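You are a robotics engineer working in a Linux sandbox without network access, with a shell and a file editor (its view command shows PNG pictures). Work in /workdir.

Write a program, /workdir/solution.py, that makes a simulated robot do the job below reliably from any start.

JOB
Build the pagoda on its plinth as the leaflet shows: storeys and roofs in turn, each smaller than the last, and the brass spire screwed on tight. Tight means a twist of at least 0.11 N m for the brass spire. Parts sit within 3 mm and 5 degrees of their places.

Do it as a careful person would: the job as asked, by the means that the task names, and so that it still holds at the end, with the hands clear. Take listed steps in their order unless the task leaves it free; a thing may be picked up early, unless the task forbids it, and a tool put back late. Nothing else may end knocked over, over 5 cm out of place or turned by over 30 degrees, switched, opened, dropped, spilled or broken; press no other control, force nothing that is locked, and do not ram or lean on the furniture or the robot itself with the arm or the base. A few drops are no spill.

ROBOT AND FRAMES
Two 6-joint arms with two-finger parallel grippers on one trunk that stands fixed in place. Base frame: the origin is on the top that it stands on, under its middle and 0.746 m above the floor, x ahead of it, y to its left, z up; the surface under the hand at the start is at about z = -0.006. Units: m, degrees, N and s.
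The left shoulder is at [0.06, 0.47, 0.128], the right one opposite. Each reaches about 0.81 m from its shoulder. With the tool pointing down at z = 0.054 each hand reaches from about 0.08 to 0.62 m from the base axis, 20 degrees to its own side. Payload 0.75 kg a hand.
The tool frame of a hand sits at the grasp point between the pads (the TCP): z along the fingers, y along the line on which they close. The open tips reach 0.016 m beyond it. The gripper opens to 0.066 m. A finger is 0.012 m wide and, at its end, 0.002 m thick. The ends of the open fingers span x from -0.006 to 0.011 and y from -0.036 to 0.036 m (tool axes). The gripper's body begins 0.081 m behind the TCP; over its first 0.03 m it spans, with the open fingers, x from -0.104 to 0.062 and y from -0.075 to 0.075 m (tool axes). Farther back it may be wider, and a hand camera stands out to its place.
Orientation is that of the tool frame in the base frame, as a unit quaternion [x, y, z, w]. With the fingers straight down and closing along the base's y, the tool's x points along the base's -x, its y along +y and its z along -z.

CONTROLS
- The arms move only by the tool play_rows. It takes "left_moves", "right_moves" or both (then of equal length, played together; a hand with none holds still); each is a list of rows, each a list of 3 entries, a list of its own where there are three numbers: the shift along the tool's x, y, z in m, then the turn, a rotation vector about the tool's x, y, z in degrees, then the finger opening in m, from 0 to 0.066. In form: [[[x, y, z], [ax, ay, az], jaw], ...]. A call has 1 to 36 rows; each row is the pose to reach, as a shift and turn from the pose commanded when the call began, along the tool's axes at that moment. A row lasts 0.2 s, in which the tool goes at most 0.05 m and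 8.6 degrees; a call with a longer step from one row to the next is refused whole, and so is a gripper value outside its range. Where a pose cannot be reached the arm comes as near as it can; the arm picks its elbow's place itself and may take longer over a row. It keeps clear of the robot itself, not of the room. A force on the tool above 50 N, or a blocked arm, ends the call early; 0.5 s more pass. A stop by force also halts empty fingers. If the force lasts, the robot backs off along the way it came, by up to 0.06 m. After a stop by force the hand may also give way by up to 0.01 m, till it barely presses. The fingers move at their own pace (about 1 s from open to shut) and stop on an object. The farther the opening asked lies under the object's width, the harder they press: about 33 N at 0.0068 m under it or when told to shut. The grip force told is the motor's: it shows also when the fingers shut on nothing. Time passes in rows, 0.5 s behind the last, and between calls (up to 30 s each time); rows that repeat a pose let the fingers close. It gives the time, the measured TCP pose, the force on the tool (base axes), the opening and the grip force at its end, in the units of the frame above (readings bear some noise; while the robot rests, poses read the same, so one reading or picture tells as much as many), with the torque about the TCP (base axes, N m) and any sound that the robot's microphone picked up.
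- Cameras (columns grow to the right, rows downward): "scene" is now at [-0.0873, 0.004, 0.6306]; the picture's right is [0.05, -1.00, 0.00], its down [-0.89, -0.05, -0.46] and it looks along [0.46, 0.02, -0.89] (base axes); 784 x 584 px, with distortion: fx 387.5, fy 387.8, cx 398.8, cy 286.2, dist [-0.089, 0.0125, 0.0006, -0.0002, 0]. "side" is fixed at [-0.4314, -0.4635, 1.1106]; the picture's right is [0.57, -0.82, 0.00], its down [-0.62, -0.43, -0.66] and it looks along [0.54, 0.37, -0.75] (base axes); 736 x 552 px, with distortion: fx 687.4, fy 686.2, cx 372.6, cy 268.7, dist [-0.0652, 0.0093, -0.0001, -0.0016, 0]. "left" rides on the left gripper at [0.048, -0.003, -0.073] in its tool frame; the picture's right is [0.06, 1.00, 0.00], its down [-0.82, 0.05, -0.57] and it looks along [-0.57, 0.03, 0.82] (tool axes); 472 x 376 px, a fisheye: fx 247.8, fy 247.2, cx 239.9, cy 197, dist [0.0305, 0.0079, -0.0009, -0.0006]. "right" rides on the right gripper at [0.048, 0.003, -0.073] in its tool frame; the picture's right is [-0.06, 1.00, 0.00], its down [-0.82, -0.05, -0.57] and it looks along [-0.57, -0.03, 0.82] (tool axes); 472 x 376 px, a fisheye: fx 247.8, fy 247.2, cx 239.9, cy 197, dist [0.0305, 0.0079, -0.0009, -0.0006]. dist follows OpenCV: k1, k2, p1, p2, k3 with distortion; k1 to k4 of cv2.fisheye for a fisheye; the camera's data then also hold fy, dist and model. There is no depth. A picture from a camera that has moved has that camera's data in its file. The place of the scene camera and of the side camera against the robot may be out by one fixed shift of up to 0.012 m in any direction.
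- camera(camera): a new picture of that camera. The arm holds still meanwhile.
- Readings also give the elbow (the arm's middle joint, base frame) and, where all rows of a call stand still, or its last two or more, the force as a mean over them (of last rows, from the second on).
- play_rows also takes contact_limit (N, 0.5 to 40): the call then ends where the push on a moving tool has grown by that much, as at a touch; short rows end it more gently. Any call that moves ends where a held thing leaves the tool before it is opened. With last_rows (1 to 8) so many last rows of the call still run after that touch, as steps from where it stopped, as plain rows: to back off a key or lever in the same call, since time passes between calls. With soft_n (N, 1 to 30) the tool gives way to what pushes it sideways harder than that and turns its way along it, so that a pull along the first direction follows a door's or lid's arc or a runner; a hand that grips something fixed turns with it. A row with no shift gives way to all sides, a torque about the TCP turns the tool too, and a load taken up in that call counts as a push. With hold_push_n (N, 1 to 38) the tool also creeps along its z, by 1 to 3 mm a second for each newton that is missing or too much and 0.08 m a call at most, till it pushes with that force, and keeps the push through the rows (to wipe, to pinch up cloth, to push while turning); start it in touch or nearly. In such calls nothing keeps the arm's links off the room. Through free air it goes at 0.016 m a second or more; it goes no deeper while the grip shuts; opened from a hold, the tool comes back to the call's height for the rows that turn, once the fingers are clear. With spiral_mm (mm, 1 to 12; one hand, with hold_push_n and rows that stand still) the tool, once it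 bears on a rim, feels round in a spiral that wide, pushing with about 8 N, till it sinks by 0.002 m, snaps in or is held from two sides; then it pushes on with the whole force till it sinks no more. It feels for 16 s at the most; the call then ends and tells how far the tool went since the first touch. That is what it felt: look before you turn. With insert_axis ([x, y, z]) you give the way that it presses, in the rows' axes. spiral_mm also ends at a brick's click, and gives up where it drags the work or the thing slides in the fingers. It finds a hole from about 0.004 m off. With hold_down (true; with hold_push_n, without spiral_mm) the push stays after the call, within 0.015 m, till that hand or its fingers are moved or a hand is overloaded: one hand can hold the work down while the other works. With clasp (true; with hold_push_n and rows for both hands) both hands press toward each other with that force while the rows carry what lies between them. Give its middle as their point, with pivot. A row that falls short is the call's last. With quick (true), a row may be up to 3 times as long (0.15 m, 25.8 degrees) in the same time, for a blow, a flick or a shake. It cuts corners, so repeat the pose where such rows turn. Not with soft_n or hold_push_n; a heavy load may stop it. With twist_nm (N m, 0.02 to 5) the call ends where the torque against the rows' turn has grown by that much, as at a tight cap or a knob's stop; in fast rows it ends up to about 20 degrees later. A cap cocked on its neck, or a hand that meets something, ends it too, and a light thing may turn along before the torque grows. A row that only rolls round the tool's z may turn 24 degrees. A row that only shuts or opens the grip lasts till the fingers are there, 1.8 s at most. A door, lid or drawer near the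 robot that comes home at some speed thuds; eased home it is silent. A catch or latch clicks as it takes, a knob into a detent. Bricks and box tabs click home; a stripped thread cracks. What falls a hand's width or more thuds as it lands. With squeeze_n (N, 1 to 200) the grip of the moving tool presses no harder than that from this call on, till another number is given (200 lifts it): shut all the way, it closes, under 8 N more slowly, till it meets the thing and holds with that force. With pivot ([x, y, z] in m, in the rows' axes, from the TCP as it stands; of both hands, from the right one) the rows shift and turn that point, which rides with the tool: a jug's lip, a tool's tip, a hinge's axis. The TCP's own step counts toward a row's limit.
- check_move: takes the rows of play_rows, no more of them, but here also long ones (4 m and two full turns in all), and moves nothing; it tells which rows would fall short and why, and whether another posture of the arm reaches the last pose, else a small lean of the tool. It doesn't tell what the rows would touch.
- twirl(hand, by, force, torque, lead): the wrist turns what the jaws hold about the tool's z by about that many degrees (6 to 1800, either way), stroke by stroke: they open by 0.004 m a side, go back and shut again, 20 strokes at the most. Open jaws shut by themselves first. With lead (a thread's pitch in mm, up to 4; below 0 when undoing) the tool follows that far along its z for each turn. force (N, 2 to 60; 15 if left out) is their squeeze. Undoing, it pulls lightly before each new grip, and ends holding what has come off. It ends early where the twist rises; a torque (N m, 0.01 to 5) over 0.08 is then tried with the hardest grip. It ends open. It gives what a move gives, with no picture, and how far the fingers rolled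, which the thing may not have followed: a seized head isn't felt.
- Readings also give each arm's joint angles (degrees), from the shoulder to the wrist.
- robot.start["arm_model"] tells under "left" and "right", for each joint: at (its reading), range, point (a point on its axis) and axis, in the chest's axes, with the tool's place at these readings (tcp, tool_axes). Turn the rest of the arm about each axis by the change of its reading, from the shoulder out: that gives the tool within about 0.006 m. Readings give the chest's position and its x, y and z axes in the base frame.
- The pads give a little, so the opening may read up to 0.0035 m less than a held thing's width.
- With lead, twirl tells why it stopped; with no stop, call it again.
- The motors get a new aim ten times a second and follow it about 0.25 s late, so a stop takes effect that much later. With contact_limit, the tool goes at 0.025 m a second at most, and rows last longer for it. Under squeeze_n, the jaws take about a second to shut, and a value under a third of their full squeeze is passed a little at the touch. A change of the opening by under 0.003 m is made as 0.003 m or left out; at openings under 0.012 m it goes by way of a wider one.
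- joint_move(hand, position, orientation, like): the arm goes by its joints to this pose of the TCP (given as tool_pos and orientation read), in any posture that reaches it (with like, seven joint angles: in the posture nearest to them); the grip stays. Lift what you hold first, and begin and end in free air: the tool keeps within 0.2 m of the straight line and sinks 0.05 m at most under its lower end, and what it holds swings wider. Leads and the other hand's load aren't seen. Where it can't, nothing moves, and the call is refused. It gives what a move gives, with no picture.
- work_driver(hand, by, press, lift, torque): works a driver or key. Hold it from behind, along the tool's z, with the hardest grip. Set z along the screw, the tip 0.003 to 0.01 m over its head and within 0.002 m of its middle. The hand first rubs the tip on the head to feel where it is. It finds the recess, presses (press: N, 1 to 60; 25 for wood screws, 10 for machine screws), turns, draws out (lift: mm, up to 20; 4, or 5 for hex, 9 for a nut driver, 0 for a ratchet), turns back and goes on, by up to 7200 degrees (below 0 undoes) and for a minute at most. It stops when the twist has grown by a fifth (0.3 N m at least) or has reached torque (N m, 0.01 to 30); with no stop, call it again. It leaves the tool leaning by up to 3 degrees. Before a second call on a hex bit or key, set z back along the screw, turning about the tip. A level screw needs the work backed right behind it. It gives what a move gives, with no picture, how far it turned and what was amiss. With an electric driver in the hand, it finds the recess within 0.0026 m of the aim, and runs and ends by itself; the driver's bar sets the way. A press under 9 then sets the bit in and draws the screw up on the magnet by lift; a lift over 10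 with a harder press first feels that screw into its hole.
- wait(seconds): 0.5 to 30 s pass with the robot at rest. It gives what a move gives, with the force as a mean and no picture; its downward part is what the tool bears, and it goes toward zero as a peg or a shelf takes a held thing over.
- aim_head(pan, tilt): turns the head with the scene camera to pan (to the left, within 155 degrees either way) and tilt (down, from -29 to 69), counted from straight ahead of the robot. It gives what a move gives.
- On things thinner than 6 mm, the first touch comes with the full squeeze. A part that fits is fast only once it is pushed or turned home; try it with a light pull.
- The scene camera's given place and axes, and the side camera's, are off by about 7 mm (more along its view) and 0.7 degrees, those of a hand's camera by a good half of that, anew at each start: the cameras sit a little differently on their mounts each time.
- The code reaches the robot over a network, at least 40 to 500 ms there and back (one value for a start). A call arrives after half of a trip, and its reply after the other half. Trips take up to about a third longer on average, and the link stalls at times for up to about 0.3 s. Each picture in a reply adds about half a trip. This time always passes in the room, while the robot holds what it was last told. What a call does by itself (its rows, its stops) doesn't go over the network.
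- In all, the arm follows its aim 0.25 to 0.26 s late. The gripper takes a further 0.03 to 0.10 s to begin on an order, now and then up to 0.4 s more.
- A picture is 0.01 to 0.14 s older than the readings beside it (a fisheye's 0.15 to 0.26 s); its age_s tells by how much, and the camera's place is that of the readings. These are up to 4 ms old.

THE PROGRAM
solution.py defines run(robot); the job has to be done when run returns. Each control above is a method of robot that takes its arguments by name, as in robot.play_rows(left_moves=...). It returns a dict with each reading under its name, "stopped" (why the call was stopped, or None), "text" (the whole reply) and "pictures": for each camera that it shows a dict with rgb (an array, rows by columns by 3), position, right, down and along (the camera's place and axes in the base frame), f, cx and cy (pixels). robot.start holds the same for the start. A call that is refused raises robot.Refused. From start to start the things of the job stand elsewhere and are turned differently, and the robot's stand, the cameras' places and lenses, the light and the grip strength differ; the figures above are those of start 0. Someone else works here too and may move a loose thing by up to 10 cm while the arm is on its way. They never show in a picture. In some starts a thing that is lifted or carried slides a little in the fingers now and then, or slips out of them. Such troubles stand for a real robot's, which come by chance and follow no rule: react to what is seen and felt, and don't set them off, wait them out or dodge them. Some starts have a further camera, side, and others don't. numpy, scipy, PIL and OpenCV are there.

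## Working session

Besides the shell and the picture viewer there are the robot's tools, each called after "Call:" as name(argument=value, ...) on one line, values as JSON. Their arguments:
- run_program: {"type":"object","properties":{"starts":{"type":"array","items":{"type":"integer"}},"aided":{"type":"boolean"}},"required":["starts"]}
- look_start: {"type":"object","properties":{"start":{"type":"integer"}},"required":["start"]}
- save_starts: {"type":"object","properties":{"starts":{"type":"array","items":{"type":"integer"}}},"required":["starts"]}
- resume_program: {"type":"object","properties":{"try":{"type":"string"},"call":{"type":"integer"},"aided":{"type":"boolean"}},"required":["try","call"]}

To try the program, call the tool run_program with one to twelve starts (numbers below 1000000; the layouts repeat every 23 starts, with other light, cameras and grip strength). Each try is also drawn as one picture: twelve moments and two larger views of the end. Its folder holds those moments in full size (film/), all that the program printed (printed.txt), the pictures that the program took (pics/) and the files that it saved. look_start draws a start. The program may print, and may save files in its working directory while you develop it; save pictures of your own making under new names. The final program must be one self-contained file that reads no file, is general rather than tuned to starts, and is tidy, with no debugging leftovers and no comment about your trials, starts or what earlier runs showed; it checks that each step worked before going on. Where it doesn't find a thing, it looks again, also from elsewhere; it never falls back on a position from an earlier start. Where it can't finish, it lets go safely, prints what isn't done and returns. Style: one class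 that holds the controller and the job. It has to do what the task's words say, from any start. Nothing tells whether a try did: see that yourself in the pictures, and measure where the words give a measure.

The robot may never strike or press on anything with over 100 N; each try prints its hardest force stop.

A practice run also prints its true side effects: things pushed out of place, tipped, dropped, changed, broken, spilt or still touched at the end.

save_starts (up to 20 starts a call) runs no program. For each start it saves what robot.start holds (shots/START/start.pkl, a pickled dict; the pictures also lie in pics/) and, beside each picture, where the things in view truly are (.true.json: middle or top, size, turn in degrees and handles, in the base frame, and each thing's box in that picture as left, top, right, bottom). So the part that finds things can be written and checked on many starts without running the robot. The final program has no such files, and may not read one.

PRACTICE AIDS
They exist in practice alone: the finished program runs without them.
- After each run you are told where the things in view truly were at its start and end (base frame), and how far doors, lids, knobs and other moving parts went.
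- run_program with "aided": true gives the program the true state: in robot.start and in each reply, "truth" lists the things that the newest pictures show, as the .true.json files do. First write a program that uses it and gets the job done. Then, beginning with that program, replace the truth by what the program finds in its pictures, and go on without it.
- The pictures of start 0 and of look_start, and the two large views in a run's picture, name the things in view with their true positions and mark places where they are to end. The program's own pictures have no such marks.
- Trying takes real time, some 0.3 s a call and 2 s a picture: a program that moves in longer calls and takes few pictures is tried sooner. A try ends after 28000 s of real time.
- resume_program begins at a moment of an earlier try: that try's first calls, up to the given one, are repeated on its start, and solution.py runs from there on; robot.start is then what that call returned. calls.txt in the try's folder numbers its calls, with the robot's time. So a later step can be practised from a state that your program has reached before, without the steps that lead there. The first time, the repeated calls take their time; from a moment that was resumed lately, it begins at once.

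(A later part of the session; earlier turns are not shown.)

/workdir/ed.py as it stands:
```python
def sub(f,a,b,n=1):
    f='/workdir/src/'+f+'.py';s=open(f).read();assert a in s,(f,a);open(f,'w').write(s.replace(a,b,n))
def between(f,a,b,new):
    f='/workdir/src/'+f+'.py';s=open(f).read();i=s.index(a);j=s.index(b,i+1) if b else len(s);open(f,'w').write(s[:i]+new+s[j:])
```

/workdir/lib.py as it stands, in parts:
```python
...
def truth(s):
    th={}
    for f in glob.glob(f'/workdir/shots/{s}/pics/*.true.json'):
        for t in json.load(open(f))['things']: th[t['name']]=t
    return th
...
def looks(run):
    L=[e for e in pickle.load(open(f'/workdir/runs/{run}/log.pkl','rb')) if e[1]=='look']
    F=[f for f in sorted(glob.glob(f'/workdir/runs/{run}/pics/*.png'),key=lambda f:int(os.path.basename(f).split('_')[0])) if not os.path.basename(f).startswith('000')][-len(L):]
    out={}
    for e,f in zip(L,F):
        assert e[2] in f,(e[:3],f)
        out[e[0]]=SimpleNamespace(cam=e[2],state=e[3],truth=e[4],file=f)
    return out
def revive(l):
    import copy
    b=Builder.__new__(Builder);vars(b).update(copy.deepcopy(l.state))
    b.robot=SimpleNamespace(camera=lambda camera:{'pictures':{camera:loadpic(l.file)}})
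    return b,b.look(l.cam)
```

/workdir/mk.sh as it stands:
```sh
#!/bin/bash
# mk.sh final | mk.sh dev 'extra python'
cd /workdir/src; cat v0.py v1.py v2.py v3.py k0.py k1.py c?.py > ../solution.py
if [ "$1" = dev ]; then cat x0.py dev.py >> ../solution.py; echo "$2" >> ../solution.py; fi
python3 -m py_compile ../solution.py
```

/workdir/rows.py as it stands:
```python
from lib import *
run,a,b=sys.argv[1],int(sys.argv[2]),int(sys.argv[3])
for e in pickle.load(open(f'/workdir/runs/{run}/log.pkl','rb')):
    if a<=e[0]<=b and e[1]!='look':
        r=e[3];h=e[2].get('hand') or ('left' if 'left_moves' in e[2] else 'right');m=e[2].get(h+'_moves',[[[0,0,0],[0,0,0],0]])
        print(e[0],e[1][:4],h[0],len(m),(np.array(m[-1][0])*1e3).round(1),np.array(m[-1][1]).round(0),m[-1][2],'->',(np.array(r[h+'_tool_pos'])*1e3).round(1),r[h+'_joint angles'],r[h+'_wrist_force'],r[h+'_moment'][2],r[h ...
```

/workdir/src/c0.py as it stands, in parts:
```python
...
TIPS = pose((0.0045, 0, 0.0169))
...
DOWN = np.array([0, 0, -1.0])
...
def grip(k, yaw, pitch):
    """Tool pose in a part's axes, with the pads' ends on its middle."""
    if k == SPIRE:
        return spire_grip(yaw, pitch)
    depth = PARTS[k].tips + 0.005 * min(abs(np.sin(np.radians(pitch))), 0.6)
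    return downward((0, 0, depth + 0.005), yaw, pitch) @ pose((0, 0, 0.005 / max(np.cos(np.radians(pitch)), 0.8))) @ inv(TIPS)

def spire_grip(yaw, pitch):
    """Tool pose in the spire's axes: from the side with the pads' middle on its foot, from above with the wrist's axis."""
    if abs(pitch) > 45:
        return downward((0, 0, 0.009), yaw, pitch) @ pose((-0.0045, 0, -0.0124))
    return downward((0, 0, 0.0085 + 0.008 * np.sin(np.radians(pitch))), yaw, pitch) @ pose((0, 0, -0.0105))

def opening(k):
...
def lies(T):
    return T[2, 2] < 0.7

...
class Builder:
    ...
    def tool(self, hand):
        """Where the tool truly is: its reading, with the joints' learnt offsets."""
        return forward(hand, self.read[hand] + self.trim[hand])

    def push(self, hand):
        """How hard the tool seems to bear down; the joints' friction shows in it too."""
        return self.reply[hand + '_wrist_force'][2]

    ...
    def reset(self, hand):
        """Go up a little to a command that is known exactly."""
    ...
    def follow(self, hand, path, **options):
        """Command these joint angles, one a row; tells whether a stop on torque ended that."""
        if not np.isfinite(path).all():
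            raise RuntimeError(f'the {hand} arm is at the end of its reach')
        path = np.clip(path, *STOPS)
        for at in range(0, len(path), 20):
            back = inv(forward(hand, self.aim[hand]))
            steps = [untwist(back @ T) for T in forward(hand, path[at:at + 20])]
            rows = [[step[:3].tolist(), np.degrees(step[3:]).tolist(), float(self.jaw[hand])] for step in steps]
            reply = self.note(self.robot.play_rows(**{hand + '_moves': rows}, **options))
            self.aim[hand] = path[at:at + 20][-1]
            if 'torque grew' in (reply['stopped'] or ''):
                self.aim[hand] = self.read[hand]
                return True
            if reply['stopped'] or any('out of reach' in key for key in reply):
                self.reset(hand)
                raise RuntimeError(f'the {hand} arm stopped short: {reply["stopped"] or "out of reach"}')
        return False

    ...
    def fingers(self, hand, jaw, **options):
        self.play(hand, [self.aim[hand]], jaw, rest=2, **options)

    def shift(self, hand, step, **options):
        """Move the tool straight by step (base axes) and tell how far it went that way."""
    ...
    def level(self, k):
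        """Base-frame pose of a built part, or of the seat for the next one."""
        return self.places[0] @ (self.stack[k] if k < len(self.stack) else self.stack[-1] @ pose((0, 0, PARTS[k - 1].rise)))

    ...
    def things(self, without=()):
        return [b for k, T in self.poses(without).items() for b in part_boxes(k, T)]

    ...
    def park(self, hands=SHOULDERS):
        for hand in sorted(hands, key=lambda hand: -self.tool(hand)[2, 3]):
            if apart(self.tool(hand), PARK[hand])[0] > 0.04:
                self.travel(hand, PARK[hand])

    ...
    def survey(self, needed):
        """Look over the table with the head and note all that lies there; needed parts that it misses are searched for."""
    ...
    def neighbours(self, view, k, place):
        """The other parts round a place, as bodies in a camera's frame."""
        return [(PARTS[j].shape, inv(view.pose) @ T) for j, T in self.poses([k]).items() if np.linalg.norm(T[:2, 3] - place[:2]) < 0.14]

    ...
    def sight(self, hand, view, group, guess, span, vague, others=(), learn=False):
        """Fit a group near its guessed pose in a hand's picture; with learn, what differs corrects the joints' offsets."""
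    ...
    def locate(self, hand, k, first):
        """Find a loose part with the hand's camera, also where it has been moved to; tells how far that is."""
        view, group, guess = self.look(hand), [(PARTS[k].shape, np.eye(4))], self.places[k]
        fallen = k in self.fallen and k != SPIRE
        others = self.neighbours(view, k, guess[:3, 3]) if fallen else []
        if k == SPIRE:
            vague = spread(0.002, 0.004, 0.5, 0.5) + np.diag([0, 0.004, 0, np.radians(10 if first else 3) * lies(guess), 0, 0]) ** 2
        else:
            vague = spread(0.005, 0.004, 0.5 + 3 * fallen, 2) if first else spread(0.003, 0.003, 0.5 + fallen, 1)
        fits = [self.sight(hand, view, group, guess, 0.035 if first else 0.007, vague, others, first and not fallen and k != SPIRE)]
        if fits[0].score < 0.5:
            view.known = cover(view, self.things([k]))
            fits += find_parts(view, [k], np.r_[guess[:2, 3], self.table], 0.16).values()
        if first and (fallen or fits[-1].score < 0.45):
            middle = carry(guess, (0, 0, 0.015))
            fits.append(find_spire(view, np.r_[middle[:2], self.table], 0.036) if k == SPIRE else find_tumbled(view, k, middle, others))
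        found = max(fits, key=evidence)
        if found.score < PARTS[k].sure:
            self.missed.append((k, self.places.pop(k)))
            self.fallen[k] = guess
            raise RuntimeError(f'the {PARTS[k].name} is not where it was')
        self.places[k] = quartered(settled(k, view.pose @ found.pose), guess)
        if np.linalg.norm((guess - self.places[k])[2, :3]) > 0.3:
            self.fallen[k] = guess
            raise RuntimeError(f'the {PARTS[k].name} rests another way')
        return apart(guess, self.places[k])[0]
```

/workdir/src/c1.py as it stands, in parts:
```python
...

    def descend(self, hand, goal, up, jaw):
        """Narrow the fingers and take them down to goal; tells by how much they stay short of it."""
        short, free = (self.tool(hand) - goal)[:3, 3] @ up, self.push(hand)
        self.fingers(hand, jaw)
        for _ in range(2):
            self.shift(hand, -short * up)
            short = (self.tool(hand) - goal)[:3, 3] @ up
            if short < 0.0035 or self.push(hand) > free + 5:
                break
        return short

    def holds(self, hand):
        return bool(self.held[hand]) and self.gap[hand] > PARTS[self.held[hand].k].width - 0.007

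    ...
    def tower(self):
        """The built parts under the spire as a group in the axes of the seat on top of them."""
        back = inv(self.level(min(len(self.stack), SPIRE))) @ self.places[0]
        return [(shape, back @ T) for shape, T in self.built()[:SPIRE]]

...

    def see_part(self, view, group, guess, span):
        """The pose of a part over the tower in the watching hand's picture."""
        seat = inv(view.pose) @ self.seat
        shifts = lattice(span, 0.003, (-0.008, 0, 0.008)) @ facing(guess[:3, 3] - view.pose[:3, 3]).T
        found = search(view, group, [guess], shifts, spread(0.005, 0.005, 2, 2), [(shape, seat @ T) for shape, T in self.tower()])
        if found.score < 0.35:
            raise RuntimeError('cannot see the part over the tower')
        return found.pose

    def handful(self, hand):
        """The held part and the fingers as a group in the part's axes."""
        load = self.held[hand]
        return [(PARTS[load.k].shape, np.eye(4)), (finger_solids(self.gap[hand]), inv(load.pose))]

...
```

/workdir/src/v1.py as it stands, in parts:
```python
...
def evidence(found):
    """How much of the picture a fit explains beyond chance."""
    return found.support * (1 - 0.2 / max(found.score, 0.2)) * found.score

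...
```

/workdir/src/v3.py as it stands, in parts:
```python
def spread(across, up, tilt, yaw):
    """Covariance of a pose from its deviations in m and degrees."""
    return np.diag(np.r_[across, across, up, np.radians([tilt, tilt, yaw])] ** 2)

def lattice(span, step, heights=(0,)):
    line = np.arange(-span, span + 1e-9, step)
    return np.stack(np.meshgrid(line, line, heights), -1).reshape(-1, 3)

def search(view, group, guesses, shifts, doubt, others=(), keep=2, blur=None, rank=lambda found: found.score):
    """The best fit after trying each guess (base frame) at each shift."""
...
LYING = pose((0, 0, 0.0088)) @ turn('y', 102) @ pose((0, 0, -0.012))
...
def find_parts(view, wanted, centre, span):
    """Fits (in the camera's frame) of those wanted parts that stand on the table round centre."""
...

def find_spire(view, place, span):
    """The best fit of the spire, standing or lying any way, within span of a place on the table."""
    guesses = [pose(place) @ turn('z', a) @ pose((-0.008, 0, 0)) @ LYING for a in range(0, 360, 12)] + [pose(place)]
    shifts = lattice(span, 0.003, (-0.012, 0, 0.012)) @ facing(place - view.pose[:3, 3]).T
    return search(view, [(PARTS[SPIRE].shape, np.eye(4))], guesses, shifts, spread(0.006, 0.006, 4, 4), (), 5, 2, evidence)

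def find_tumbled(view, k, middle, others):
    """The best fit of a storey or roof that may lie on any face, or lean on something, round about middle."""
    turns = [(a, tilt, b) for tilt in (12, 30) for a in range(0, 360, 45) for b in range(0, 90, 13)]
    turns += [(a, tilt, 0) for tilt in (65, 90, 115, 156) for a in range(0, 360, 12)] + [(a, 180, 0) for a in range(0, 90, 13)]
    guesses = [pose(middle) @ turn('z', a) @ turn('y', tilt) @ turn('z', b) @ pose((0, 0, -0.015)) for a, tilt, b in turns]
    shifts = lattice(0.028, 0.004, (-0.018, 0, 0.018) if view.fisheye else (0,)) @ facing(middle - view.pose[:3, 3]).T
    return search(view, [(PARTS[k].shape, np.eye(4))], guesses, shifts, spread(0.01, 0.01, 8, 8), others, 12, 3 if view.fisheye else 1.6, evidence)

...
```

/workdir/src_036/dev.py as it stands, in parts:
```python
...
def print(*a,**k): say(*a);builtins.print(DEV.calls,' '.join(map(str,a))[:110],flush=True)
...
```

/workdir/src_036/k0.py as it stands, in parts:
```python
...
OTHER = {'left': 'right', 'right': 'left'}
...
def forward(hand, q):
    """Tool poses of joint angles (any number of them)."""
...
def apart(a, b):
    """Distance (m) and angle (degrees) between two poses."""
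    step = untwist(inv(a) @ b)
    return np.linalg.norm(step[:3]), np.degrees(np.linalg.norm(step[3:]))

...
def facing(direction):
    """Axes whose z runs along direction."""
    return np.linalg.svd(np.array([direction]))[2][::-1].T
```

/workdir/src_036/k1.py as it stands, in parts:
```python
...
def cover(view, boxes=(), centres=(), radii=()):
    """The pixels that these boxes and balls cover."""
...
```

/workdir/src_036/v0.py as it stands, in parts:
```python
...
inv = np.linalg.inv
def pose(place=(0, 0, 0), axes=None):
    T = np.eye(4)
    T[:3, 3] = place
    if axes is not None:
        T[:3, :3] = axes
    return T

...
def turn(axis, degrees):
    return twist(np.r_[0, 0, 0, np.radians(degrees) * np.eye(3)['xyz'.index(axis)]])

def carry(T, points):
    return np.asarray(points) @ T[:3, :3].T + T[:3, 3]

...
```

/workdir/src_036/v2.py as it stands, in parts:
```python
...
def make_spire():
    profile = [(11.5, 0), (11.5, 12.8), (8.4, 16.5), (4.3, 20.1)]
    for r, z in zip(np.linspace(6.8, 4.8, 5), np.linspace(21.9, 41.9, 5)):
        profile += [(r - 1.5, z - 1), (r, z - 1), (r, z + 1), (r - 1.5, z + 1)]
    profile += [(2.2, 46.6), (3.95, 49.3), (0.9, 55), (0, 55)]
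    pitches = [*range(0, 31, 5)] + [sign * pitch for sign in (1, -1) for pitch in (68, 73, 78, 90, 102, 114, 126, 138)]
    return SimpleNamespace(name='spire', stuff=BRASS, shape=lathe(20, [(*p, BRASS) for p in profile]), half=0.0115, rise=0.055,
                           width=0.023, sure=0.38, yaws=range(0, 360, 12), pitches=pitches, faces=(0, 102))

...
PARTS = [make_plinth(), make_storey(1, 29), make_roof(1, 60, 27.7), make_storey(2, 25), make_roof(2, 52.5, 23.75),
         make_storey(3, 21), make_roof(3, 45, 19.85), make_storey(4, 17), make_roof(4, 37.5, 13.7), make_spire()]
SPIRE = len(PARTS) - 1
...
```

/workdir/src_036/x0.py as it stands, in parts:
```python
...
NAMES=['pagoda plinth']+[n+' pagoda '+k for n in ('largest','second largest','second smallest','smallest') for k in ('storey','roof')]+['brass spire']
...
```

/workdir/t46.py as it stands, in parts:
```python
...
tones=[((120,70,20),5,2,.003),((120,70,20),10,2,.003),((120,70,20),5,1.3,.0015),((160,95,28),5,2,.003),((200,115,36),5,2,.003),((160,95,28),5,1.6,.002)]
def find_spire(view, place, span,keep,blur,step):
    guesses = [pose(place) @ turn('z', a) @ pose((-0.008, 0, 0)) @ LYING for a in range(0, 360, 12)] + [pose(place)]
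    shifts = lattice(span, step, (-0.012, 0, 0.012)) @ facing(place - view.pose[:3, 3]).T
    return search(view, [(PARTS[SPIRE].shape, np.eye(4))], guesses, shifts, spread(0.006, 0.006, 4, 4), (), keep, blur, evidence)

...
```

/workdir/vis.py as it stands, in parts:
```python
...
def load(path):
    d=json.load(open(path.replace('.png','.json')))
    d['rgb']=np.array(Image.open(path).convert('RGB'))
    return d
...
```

View /tmp/m.jpg

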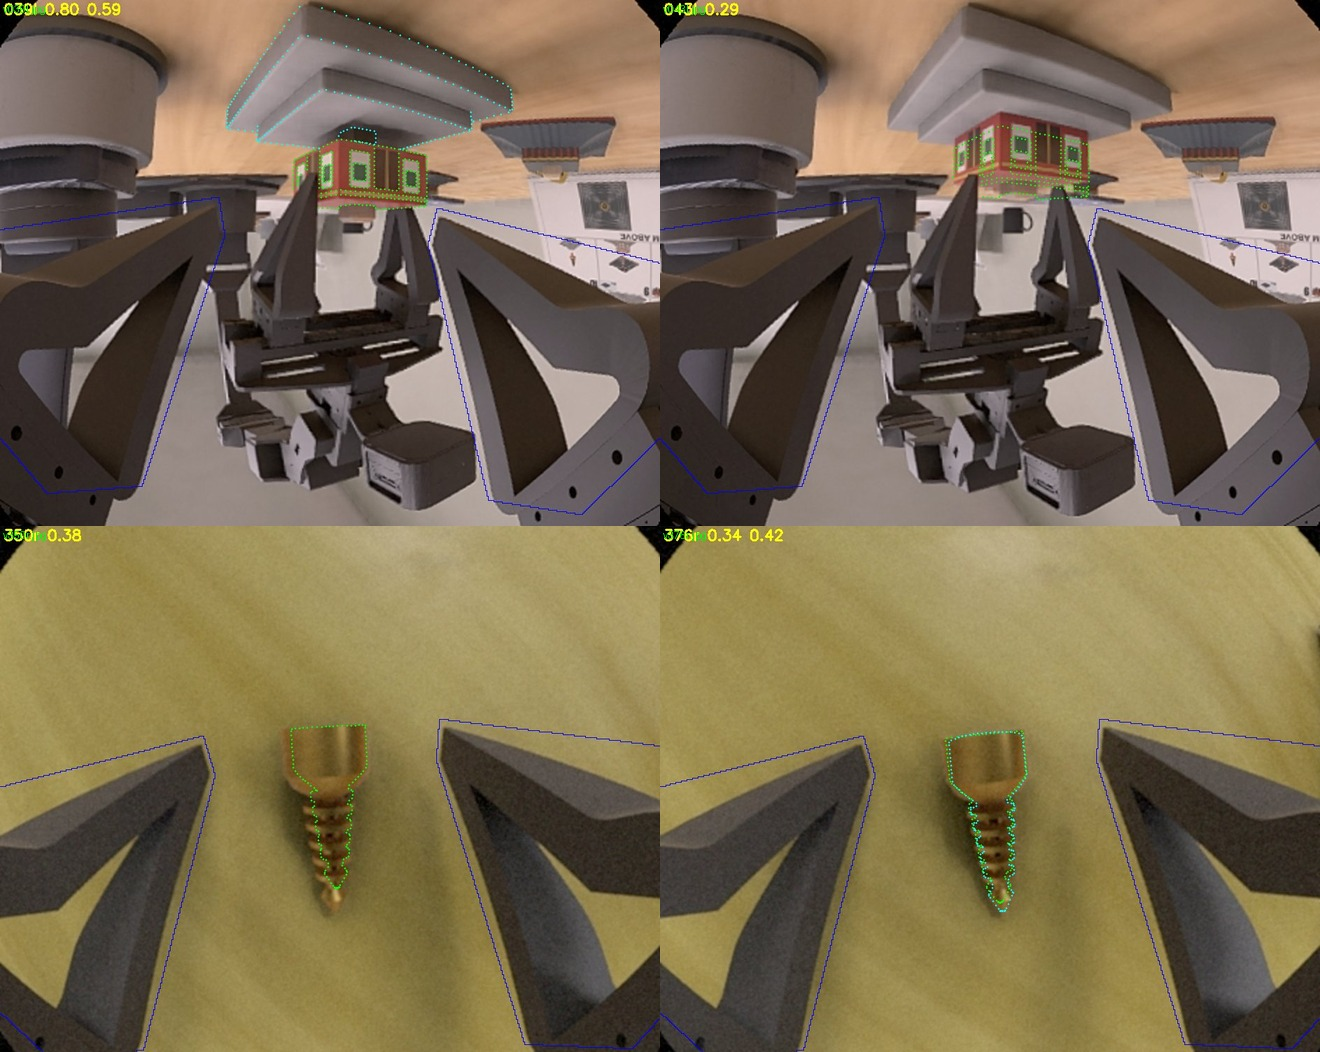

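```bash
cd /workdir && cp -r src src_041 && cat > t49.py <<'E'
from lib import *
import re
from multiprocessing import Pool
def job(run):
    L=looks(run);txt=open(f'runs/{run}/log.txt').read();out=[]
    picks=[int(m.group(1)) for m in re.finditer(r'^(\d+) pick (\w+) 9',txt,re.M)]
    firsts={min([k for k in L if k>p],default=0) for p in picks}
    cs=firsts|{int(m.group(1)) for m in re.finditer(r'^(\d+)  locate (\w+) 9',txt,re.M)}
    for c in sorted(cs):
        if not c or L[c].cam=='scene': continue
        b,v=revive(L[c]);t=L[c].truth[NAMES[9]];sc=[]
        import lib
        old=lib.settled
        ev=lib.evidence
        def spy(f): sc.append((ev(f),f.score));return ev(f)
        lib.evidence=spy;t0=time.time()
        try: b.locate(L[c].cam,9,c in firsts)
        except RuntimeError as x: pass
        lib.evidence=ev
        T=b.places.get(9)
        out.append(((run,c),(c in firsts,t['tilt']>45,max(sc)[1],None if T is None else (carry(T,(0,0,.0275))-t['centre'])*1e3,T,time.time()-t0)))
    return out
runs=[r for r in sorted(os.listdir('runs')) if r[:3] in ('035','036','041') and '150' not in r]
with Pool(2) as P: R=dict(sum(P.map(job,runs,1),[]))
pickle.dump(R,open(sys.argv[1],'wb'))
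for y in (0,1):
  for first in (1,0):
    for ly in (1,0):
        S=[r for k,r in R.items() if r[0]==first and r[1]==ly and ('173' in k[0])==y]
        E=np.array([r[3] for r in S if r[3] is not None])
        if len(E): print('yellow'*y,'first',first,'lying',ly,len(S),'lost',len(S)-len(E),'wrong',sum(r[4] is not None and lies(r[4])!=ly for r in S),'score',np.percentile([r[2] for r in S],[0,10,50]),'xy',np.percentile(np.linalg.norm(E[:,:2],axis=1),[50,100]),'z',np.percentile(E[:,2],[0,50,100]),'t %.1f'%max(r[5] for r in S))
E
python3 t49.py /tmp/A.pkl; python3 - <<'E'
from ed import *
between('v3','def find_spire','def find_tumbled','''def find_spire(view, place, span):
    """The best fit of the spire, standing or lying any way, within span of a place on the table."""
    lying = [pose(place) @ turn('z', a) @ LYING for a in range(0, 360, 8)], np.diag([0.002, 0.004, 0.004, 0.1, 0.01, 0.01]) ** 2
    standing = [pose(place)], spread(0.004, 0.002, 0.5, 0.5)
    return max((search(view, [(PARTS[SPIRE].shape, np.eye(4))], guesses, lattice(span, 0.002), doubt, (), 4, 2, evidence)
                for guesses, doubt in (lying, standing)), key=evidence)

''')
between('c0','        if k == SPIRE:\n            vague','        found = max(fits, key=evidence)','''        if k == SPIRE:
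            fits = [find_spire(view, np.r_[middle[:2], self.table], 0.036 if first else 0.01)]
        else:
            vague = spread(0.005, 0.004, 0.5 + 3 * fallen, 2) if first else spread(0.003, 0.003, 0.5 + fallen, 1)
            fits = [self.sight(hand, view, group, guess, 0.035 if first else 0.007, vague, others, first and not fallen)]
        if fits[0].score < 0.5:
            view.known = cover(view, self.things([k]))
            fits += find_parts(view, [k], np.r_[middle[:2], self.table], 0.16).values()
        if first and k != SPIRE and (fallen or fits[-1].score < 0.45):
            fits.append(find_tumbled(view, k, middle, others))
''')
sub('c0',"""        fallen = k in self.fallen and k != SPIRE
        others = self.neighbours(view, k, guess[:3, 3]) if fallen else []
""","""        fallen, middle = k in self.fallen and k != SPIRE, carry(guess, (0, 0, 0.015))
        others = self.neighbours(view, k, middle) if fallen else []
""")
E
python3 t49.py /tmp/B.pkl; python3 - <<'E'
import pickle,numpy as np
A,B=[pickle.load(open(f'/tmp/{x}.pkl','rb')) for x in 'AB']
for k in A:
    a,b=A[k],B[k]
    if '173' not in k[0] and (a[3] is None or b[3] is None or np.linalg.norm(a[3]-b[3])>(6 if a[0] else 2.5) or abs(a[2]-b[2])>.1): print(k,a[:2],'%.2f %.2f'%(a[2],b[2]),None if a[3] is None else a[3].round(1),None if b[3] is None else b[3].round(1))
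E
```

```text
 first 1 lying 1 59 lost 0 wrong 1 score [0.39 0.52 0.6 ] xy [ 3.47 23.84] z [-10.62  -2.66   5.24] t 1.0
 first 1 lying 0 38 lost 0 wrong 0 score [0.52 0.65 0.78] xy [2.37 8.36] z [-9.23 -2.34  4.03] t 0.6
 first 0 lying 1 54 lost 0 wrong 0 score [0.48 0.55 0.68] xy [2.83 9.93] z [-11.21  -1.45   5.6 ] t 0.3
 first 0 lying 0 43 lost 0 wrong 0 score [0.6  0.67 0.75] xy [2.07 9.22] z [-7.   -0.56  5.93] t 0.6
yellow first 1 lying 1 25 lost 4 wrong 0 score [0.29 0.36 0.48] xy [2.65 6.08] z [-16.53  -7.42   3.  ] t 1.3
yellow first 1 lying 0 2 lost 0 wrong 0 score [0.55 0.55 0.57] xy [4.93 6.01] z [-5.36 -3.42 -1.49] t 0.5
yellow first 0 lying 1 10 lost 0 wrong 0 score [0.38 0.39 0.43] xy [2.05 3.75] z [-13.77  -8.15   0.32] t 0.6
yellow first 0 lying 0 3 lost 0 wrong 0 score [0.62 0.63 0.64] xy [1.98 2.79] z [-0.11  0.42  1.01] t 0.0
 first 1 lying 1 59 lost 0 wrong 0 score [0.44 0.52 0.63] xy [3.35 9.3 ] z [-7.64 -2.14  4.76] t 1.3
 first 1 lying 0 38 lost 0 wrong 1 score [0.65 0.7  0.79] xy [ 2.22 20.68] z [-30.11  -1.48   4.56] t 0.6
 first 0 lying 1 54 lost 0 wrong 0 score [0.48 0.55 0.68] xy [2.82 9.89] z [-7.12 -1.33  5.27] t 0.5
 first 0 lying 0 43 lost 0 wrong 0 score [0.63 0.68 0.75] xy [2.04 9.21] z [-6.74 -0.46  6.07] t 0.2
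yellow first 1 lying 1 25 lost 1 wrong 0 score [0.36 0.39 0.44] xy [2.16 6.09] z [-2.3   1.33  3.11] t 1.3
yellow first 1 lying 0 2 lost 0 wrong 0 score [0.54 0.55 0.6 ] xy [2.12 2.89] z [-0.35  0.1   0.55] t 0.6
yellow first 0 lying 1 10 lost 2 wrong 0 score [0.32 0.36 0.41] xy [1.67 3.74] z [-6.67 -1.91  0.17] t 0.9
yellow first 0 lying 0 3 lost 0 wrong 0 score [0.62 0.62 0.65] xy [1.87 2.81] z [0.14 0.47 1.02] t 0.2
('035_start155', 342) (True, False) 0.62 0.70 [ 1.8  2.7 -9.2] [  0.3  20.7 -30.1]
('035_start159', 424) (True, False) 0.71 0.88 [ 0.5 -1.1 -1.8] [ 0.6 -1.1 -0.5]
('035_start159', 427) (False, False) 0.60 0.76 [-0.3 -1.6  0.1] [ 0.4 -1.9  0.6]
('036_start161', 353) (True, True) 0.60 0.77 [ 1.9  5.  -5. ] [ 1.1  5.6 -3.1]
('036_start161', 399) (True, False) 0.57 0.80 [ 5.2  5.  -6.4] [ 2.9  2.8 -1.3]
('036_start163', 314) (True, True) 0.57 0.69 [-1.6  1.9 -6.2] [-2.3  1.8 -3.4]
('036_start183', 371) (True, False) 0.52 0.84 [ 3.3 -0.7 -7. ] [-0.1 -1.   0.4]
('041_start207', 381) (True, True) 0.60 0.47 [  2.3   8.9 -10.6] [ 2.   8.7 -2.9]
('041_start207', 386) (False, True) 0.53 0.50 [  3.1   7.7 -11.2] [ 2.1  8.5 -0.1]
('041_start213', 420) (True, False) 0.54 0.75 [ 4.8 -5.1 -7. ] [ 2.5 -1.  -0.7]
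('041_start214', 368) (True, True) 0.39 0.44 [-10.9  21.2  -5. ] [-2.7  4.7 -3.7]
```

```bash
cd /workdir && cat > t50.py <<'E'
from lib import *
from multiprocessing import Pool
B=pickle.load(open('/tmp/B.pkl','rb'))
def job(run):
    L=looks(run);out=[]
    for (r,c),x in B.items():
        if r!=run: continue
        b,v=revive(L[c]);place=np.r_[carry(b.places[9],(0,0,.015))[:2],b.table]
        lying = [pose(place) @ turn('z', a) @ LYING for a in range(0, 360, 8)], np.diag([0.002, 0.004, 0.004, 0.1, 0.01, 0.01]) ** 2
        standing = [pose(place)], spread(0.004, 0.002, 0.5, 0.5)
        f=[search(v, [(PARTS[SPIRE].shape, np.eye(4))], guesses, lattice(.036 if x[0] else .01, 0.002), doubt, (), 4, 2, evidence) for guesses, doubt in (standing,lying)]
        g,w=f[int(x[1])],f[1-int(x[1])]
        out.append((evidence(g)/(evidence(w)+.01),run,c,x[:2],np.array([g.score,g.support,w.score,w.support])))
    return out
with Pool(2) as P: R=sum(P.map(job,sorted({k[0] for k in B}),1),[])
for r in sorted(R,key=lambda r:r[0])[:12]: print('%.2f'%r[0],*r[1:])
print()
for r in sorted(R,key=lambda r:r[4][0]/r[4][2])[:6]: print('%.2f'%r[0],*r[1:])
E
python3 t50.py
```

```text
0.78 035_start155 342 (True, False) [  0.64 129.78   0.7  145.18]
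2.14 036_start166 372 (True, False) [  0.79 159.11   0.57 118.67]
2.31 036_start166 476 (False, False) [  0.68 167.92   0.5  116.77]
2.33 035_start156 336 (True, False) [  0.81 161.19   0.56 118.01]
2.38 035_start155 346 (False, False) [  0.76 200.78   0.59 121.12]
2.40 036_start165 398 (False, False) [  0.71 147.48   0.48 113.44]
2.48 036_start182 614 (True, False) [  0.84 195.69   0.59 130.01]
2.52 036_start164 371 (False, False) [  0.73 161.02   0.49 116.85]
2.53 036_start183 371 (True, False) [  0.84 192.47   0.58 127.98]
2.55 036_start173 433 (True, True) [  0.29 106.64   0.3   39.42]
2.56 035_start157 359 (False, False) [  0.73 155.99   0.49 112.84]
2.64 041_start209 376 (False, False) [  0.76 154.46   0.49 113.52]

0.78 035_start155 342 (True, False) [  0.64 129.78   0.7  145.18]
2.55 036_start173 433 (True, True) [  0.29 106.64   0.3   39.42]
3.00 041_start173 401 (False, True) [  0.38 116.53   0.38  38.41]
3.09 036_start182 590 (True, True) [  0.6  192.46   0.57  66.51]
3.16 041_start173 442 (True, True) [  0.39 117.97   0.37  41.95]
3.56 041_start173 425 (True, True) [  0.38 111.1    0.35  36.84]
```

```bash
cd /workdir && python3 - <<'E'
from ed import *
sub('v2',"sure=0.38","sure=0.35")
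between('c1','    def descend','    def holds','''    def descend(self, hand, goal, up, jaw):
        """Narrow the fingers and take them down to goal, in short steps at the end; tells by how much they stay short of it."""
        short, free = (self.tool(hand) - goal)[:3, 3] @ up, min(self.push(hand), 5)
        self.fingers(hand, jaw)
        for _ in range(5):
            if short < 0.002 or self.push(hand) > free + 6:
                break
            self.shift(hand, -max(short - 0.006, min(short, 0.003)) * up)
            short = (self.tool(hand) - goal)[:3, 3] @ up
        return short

''')
between('c1','    def see_part','    def handful','''    def see_part(self, view, group, guess, span):
        """The pose of a part over the tower in the watching hand's picture, also if it has slid in the fingers."""
        others = [(shape, inv(view.pose) @ self.seat @ T) for shape, T in self.tower()]
        for reach in sorted({span, 0.03}):
            shifts = lattice(reach, 0.003, (-0.008, 0, 0.008)) @ facing(guess[:3, 3] - view.pose[:3, 3]).T
            found = search(view, group, [guess], shifts, spread(0.005, 0.005, 2, 2), others)
            if found.score > 0.35:
                return found.pose
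        raise RuntimeError('cannot see the part over the tower')

''')
sub('c3',"""        self.reset(hand)
        self.park([OTHER[hand]])
""","""        if apart(self.tool(hand) @ load.pose, self.level(load.k))[0] < 0.025:
            self.shift(hand, -0.02 * DOWN)
        self.survey([])
""")
E
cat > t51.py <<'E'
from lib import *
import re
from multiprocessing import Pool
def job(run):
    log=pickle.load(open(f'runs/{run}/log.pkl','rb'));out=[];prev={}
    for e in log:
        if e[1]=='look':
            for h,g in e[3]['held'].items():
                if g and not prev.get(h):
                    d=((inv(g.pose)@TIPS)-(g.hold@TIPS))[:3,3];up=(inv(forward(h,e[3]['read'][h])@g.pose))[:3,2]
                    out.append((g.k if g.k<9 else 9+(abs(g.pitch)<45),d@up*1e3))
            prev=e[3]['held']
    return out
runs=[r for r in sorted(os.listdir('runs')) if r[:3] in sys.argv[1:]]
with Pool(2) as P: R=sum(P.map(job,runs,1),[])
for name,ks in (('storey',(1,3,5,7)),('roof',(2,4,6,8)),('lying',(9,)),('standing',(10,))): print(name,np.percentile([r[1] for r in R if r[0] in ks],[0,10,50,90,100]))
E
python3 t51.py 036 041; grep -B6 -A3 "cannot reach" runs/041_start173/log.txt | cut -c1-170; grep -E "^3[5-8][0-9] " runs/041_start214/log.txt | grep -v -E "stance|survey" | cut -c1-130;  python3 rows.py 041_start214 379 381 | cut -c1-260
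```

```text
storey [-9.11 -3.39 -0.71  0.47  2.18]
roof [-3.6  -2.89 -0.86  0.5   2.39]
lying [-2.25 -1.86 -0.1   2.19  4.14]
standing [-1.52 -0.99 -0.26  0.48  1.18]
470 stance ('right', 0.035) (np.float64(72.31094110652846), 5, 90)
470 pick right 9 36 5 1.00 [ 25.  18. 107.  -0.  49.   1.] at [ 0.44 -0.3  -0.  ] [0. 0. 1.] t 842.0
472  locate right 9 moved 15.0 0.42 0.58 trim [ 0.4 -0.5 -0.2 -0.2 -0.2 -1. ]
475  locate right 9 moved 2.7 0.62 trim 
483  tower right 0.65 [-3.7  0.8  0.8 -0.3 -0.7  0.2] [ 0.1 -0.3 -0.3 -0.1 -0.3 -1.1]
484  spire 0.48 0.59 [-0.4 -7.8 17.7] [-16.  -18.9] true [ -4. -27.  16.] yaw -4.0 tilt 53 roof 117.0 0 plinth -64.0 [-1.6, -6.6, -5.1] [0.05, 0.02, 0.03]
484 Trouble: the right arm cannot reach its goal
485 put right [ 0.28 -0.17 -0.01]
498  lower None [2.2, 3.8, 6.8]
502 survey [0, 9] [206. -13.  -5.] [0.204, -0.014, 0.014] -64.0
351  offset 0.55 0.56 [ 0.2 -0.3 16.  -0.6 -0.7 -0.5] true [ 0.  0. 15.  0.] tilt 0 [2.9, -2.4, 1.7]
358  lower None [1.8, -0.9, 2.6]
359  offset 0.52 0.56 [ 0.5 -0.6  0.7 -0.8 -1.1 -0.3] true [ 0.  0. -1.  0.] tilt 1 [1.8, -0.9, 2.6]
362  placed true [0. 0. 0. 0.] tilt 0
366 pick right 9 168 -102 0.89 [ 91. -15. 151.  12.  52. -47.] at [ 0.02 -0.31  0.01] [-0.98 -0.   -0.21] t 592.3
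368 Trouble: the spire rests another way
370 pick right 9 204 0 0.92 [102. -15. 157.   0.  37. -10.] at [ 0.03 -0.31 -0.02] [0. 0. 1.] t 603.4
372 Trouble: the spire rests another way
374 pick right 9 192 -102 0.76 [118. -22. 157. -17.  45.   7.] at [ 0.02 -0.3   0.01] [-0.98  0.   -0.21] t 613.0
376  locate right 9 moved 1.1 0.45 0.45 trim [-1.2  0.5 -0.5  2.5  1.4  1.4]
378  locate right 9 moved 1.6 0.48 0.47 trim 
382 Trouble: the right arm stopped short: out of reach
384 pick right 9 348 114 0.81 [ 97.  -9. 146.   4.  59. 145.] at [ 0.02 -0.3   0.01] [-0.98  0.   -0.21] t 631.4
386  locate right 9 moved 3.2 0.65 trim [-1.2  0.5 -0.5  2.5  1.4  1.4]
388  locate right 9 moved 2.3 0.64 trim 
379 play r 3 [-0.  0.  0.] [-0.  0.  0.] 0.040999999999999995 -> [  16.2 -307.    37.9] [120.9, -25.3, 0.0, 155.2, -17.8, 49.5, 5.4] [-0.2, -0.8, 1.1] -0.02 0.0408 
380 play r 5 [ 2.3  1.6 19.8] [-0.  1. -0.] 0.040999999999999995 -> [  18.5 -306.8   22.8] [120.2, -21.6, 0.0, 156.5, -19.1, 45.4, 6.0] [-0.5, 1.4, 2.5] 0.03 0.0408  ('right hand out of reach, approached as far as the arm can', "row 4 (row 4: the arm would mee
381 play r 2 [0. 0. 0.] [0 0 0] 0.066 -> [  21.8 -305.1   23.5] [119.8, -21.8, 0.0, 156.7, -20.1, 45.3, 6.4] [3.9, 1.2, 9.5] 0.09 0.0648 
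```

```bash
cd /workdir && timeout 500 python3 mock.py '[0,3,7]' 2>&1 | tail -5 | cut -c1-200; ./mk.sh dev 'VERBOSE=False' && echo built
```

```text
0 OK  1r10 2l10 3l10 4l10 5r10 6l10 7l20 8r10 9r78 9r5 4s
3 OK  1l20 2l20 3l20/0.5 4r10 5r10 6r20 7l30 8r10 9r68/0.4 9r0 5s
7 OK  1r36 2l10 3l10 4l10 5l36 6l20 7l10 8r0 8l36 9r-102 9r68 9l0 5s
built
```

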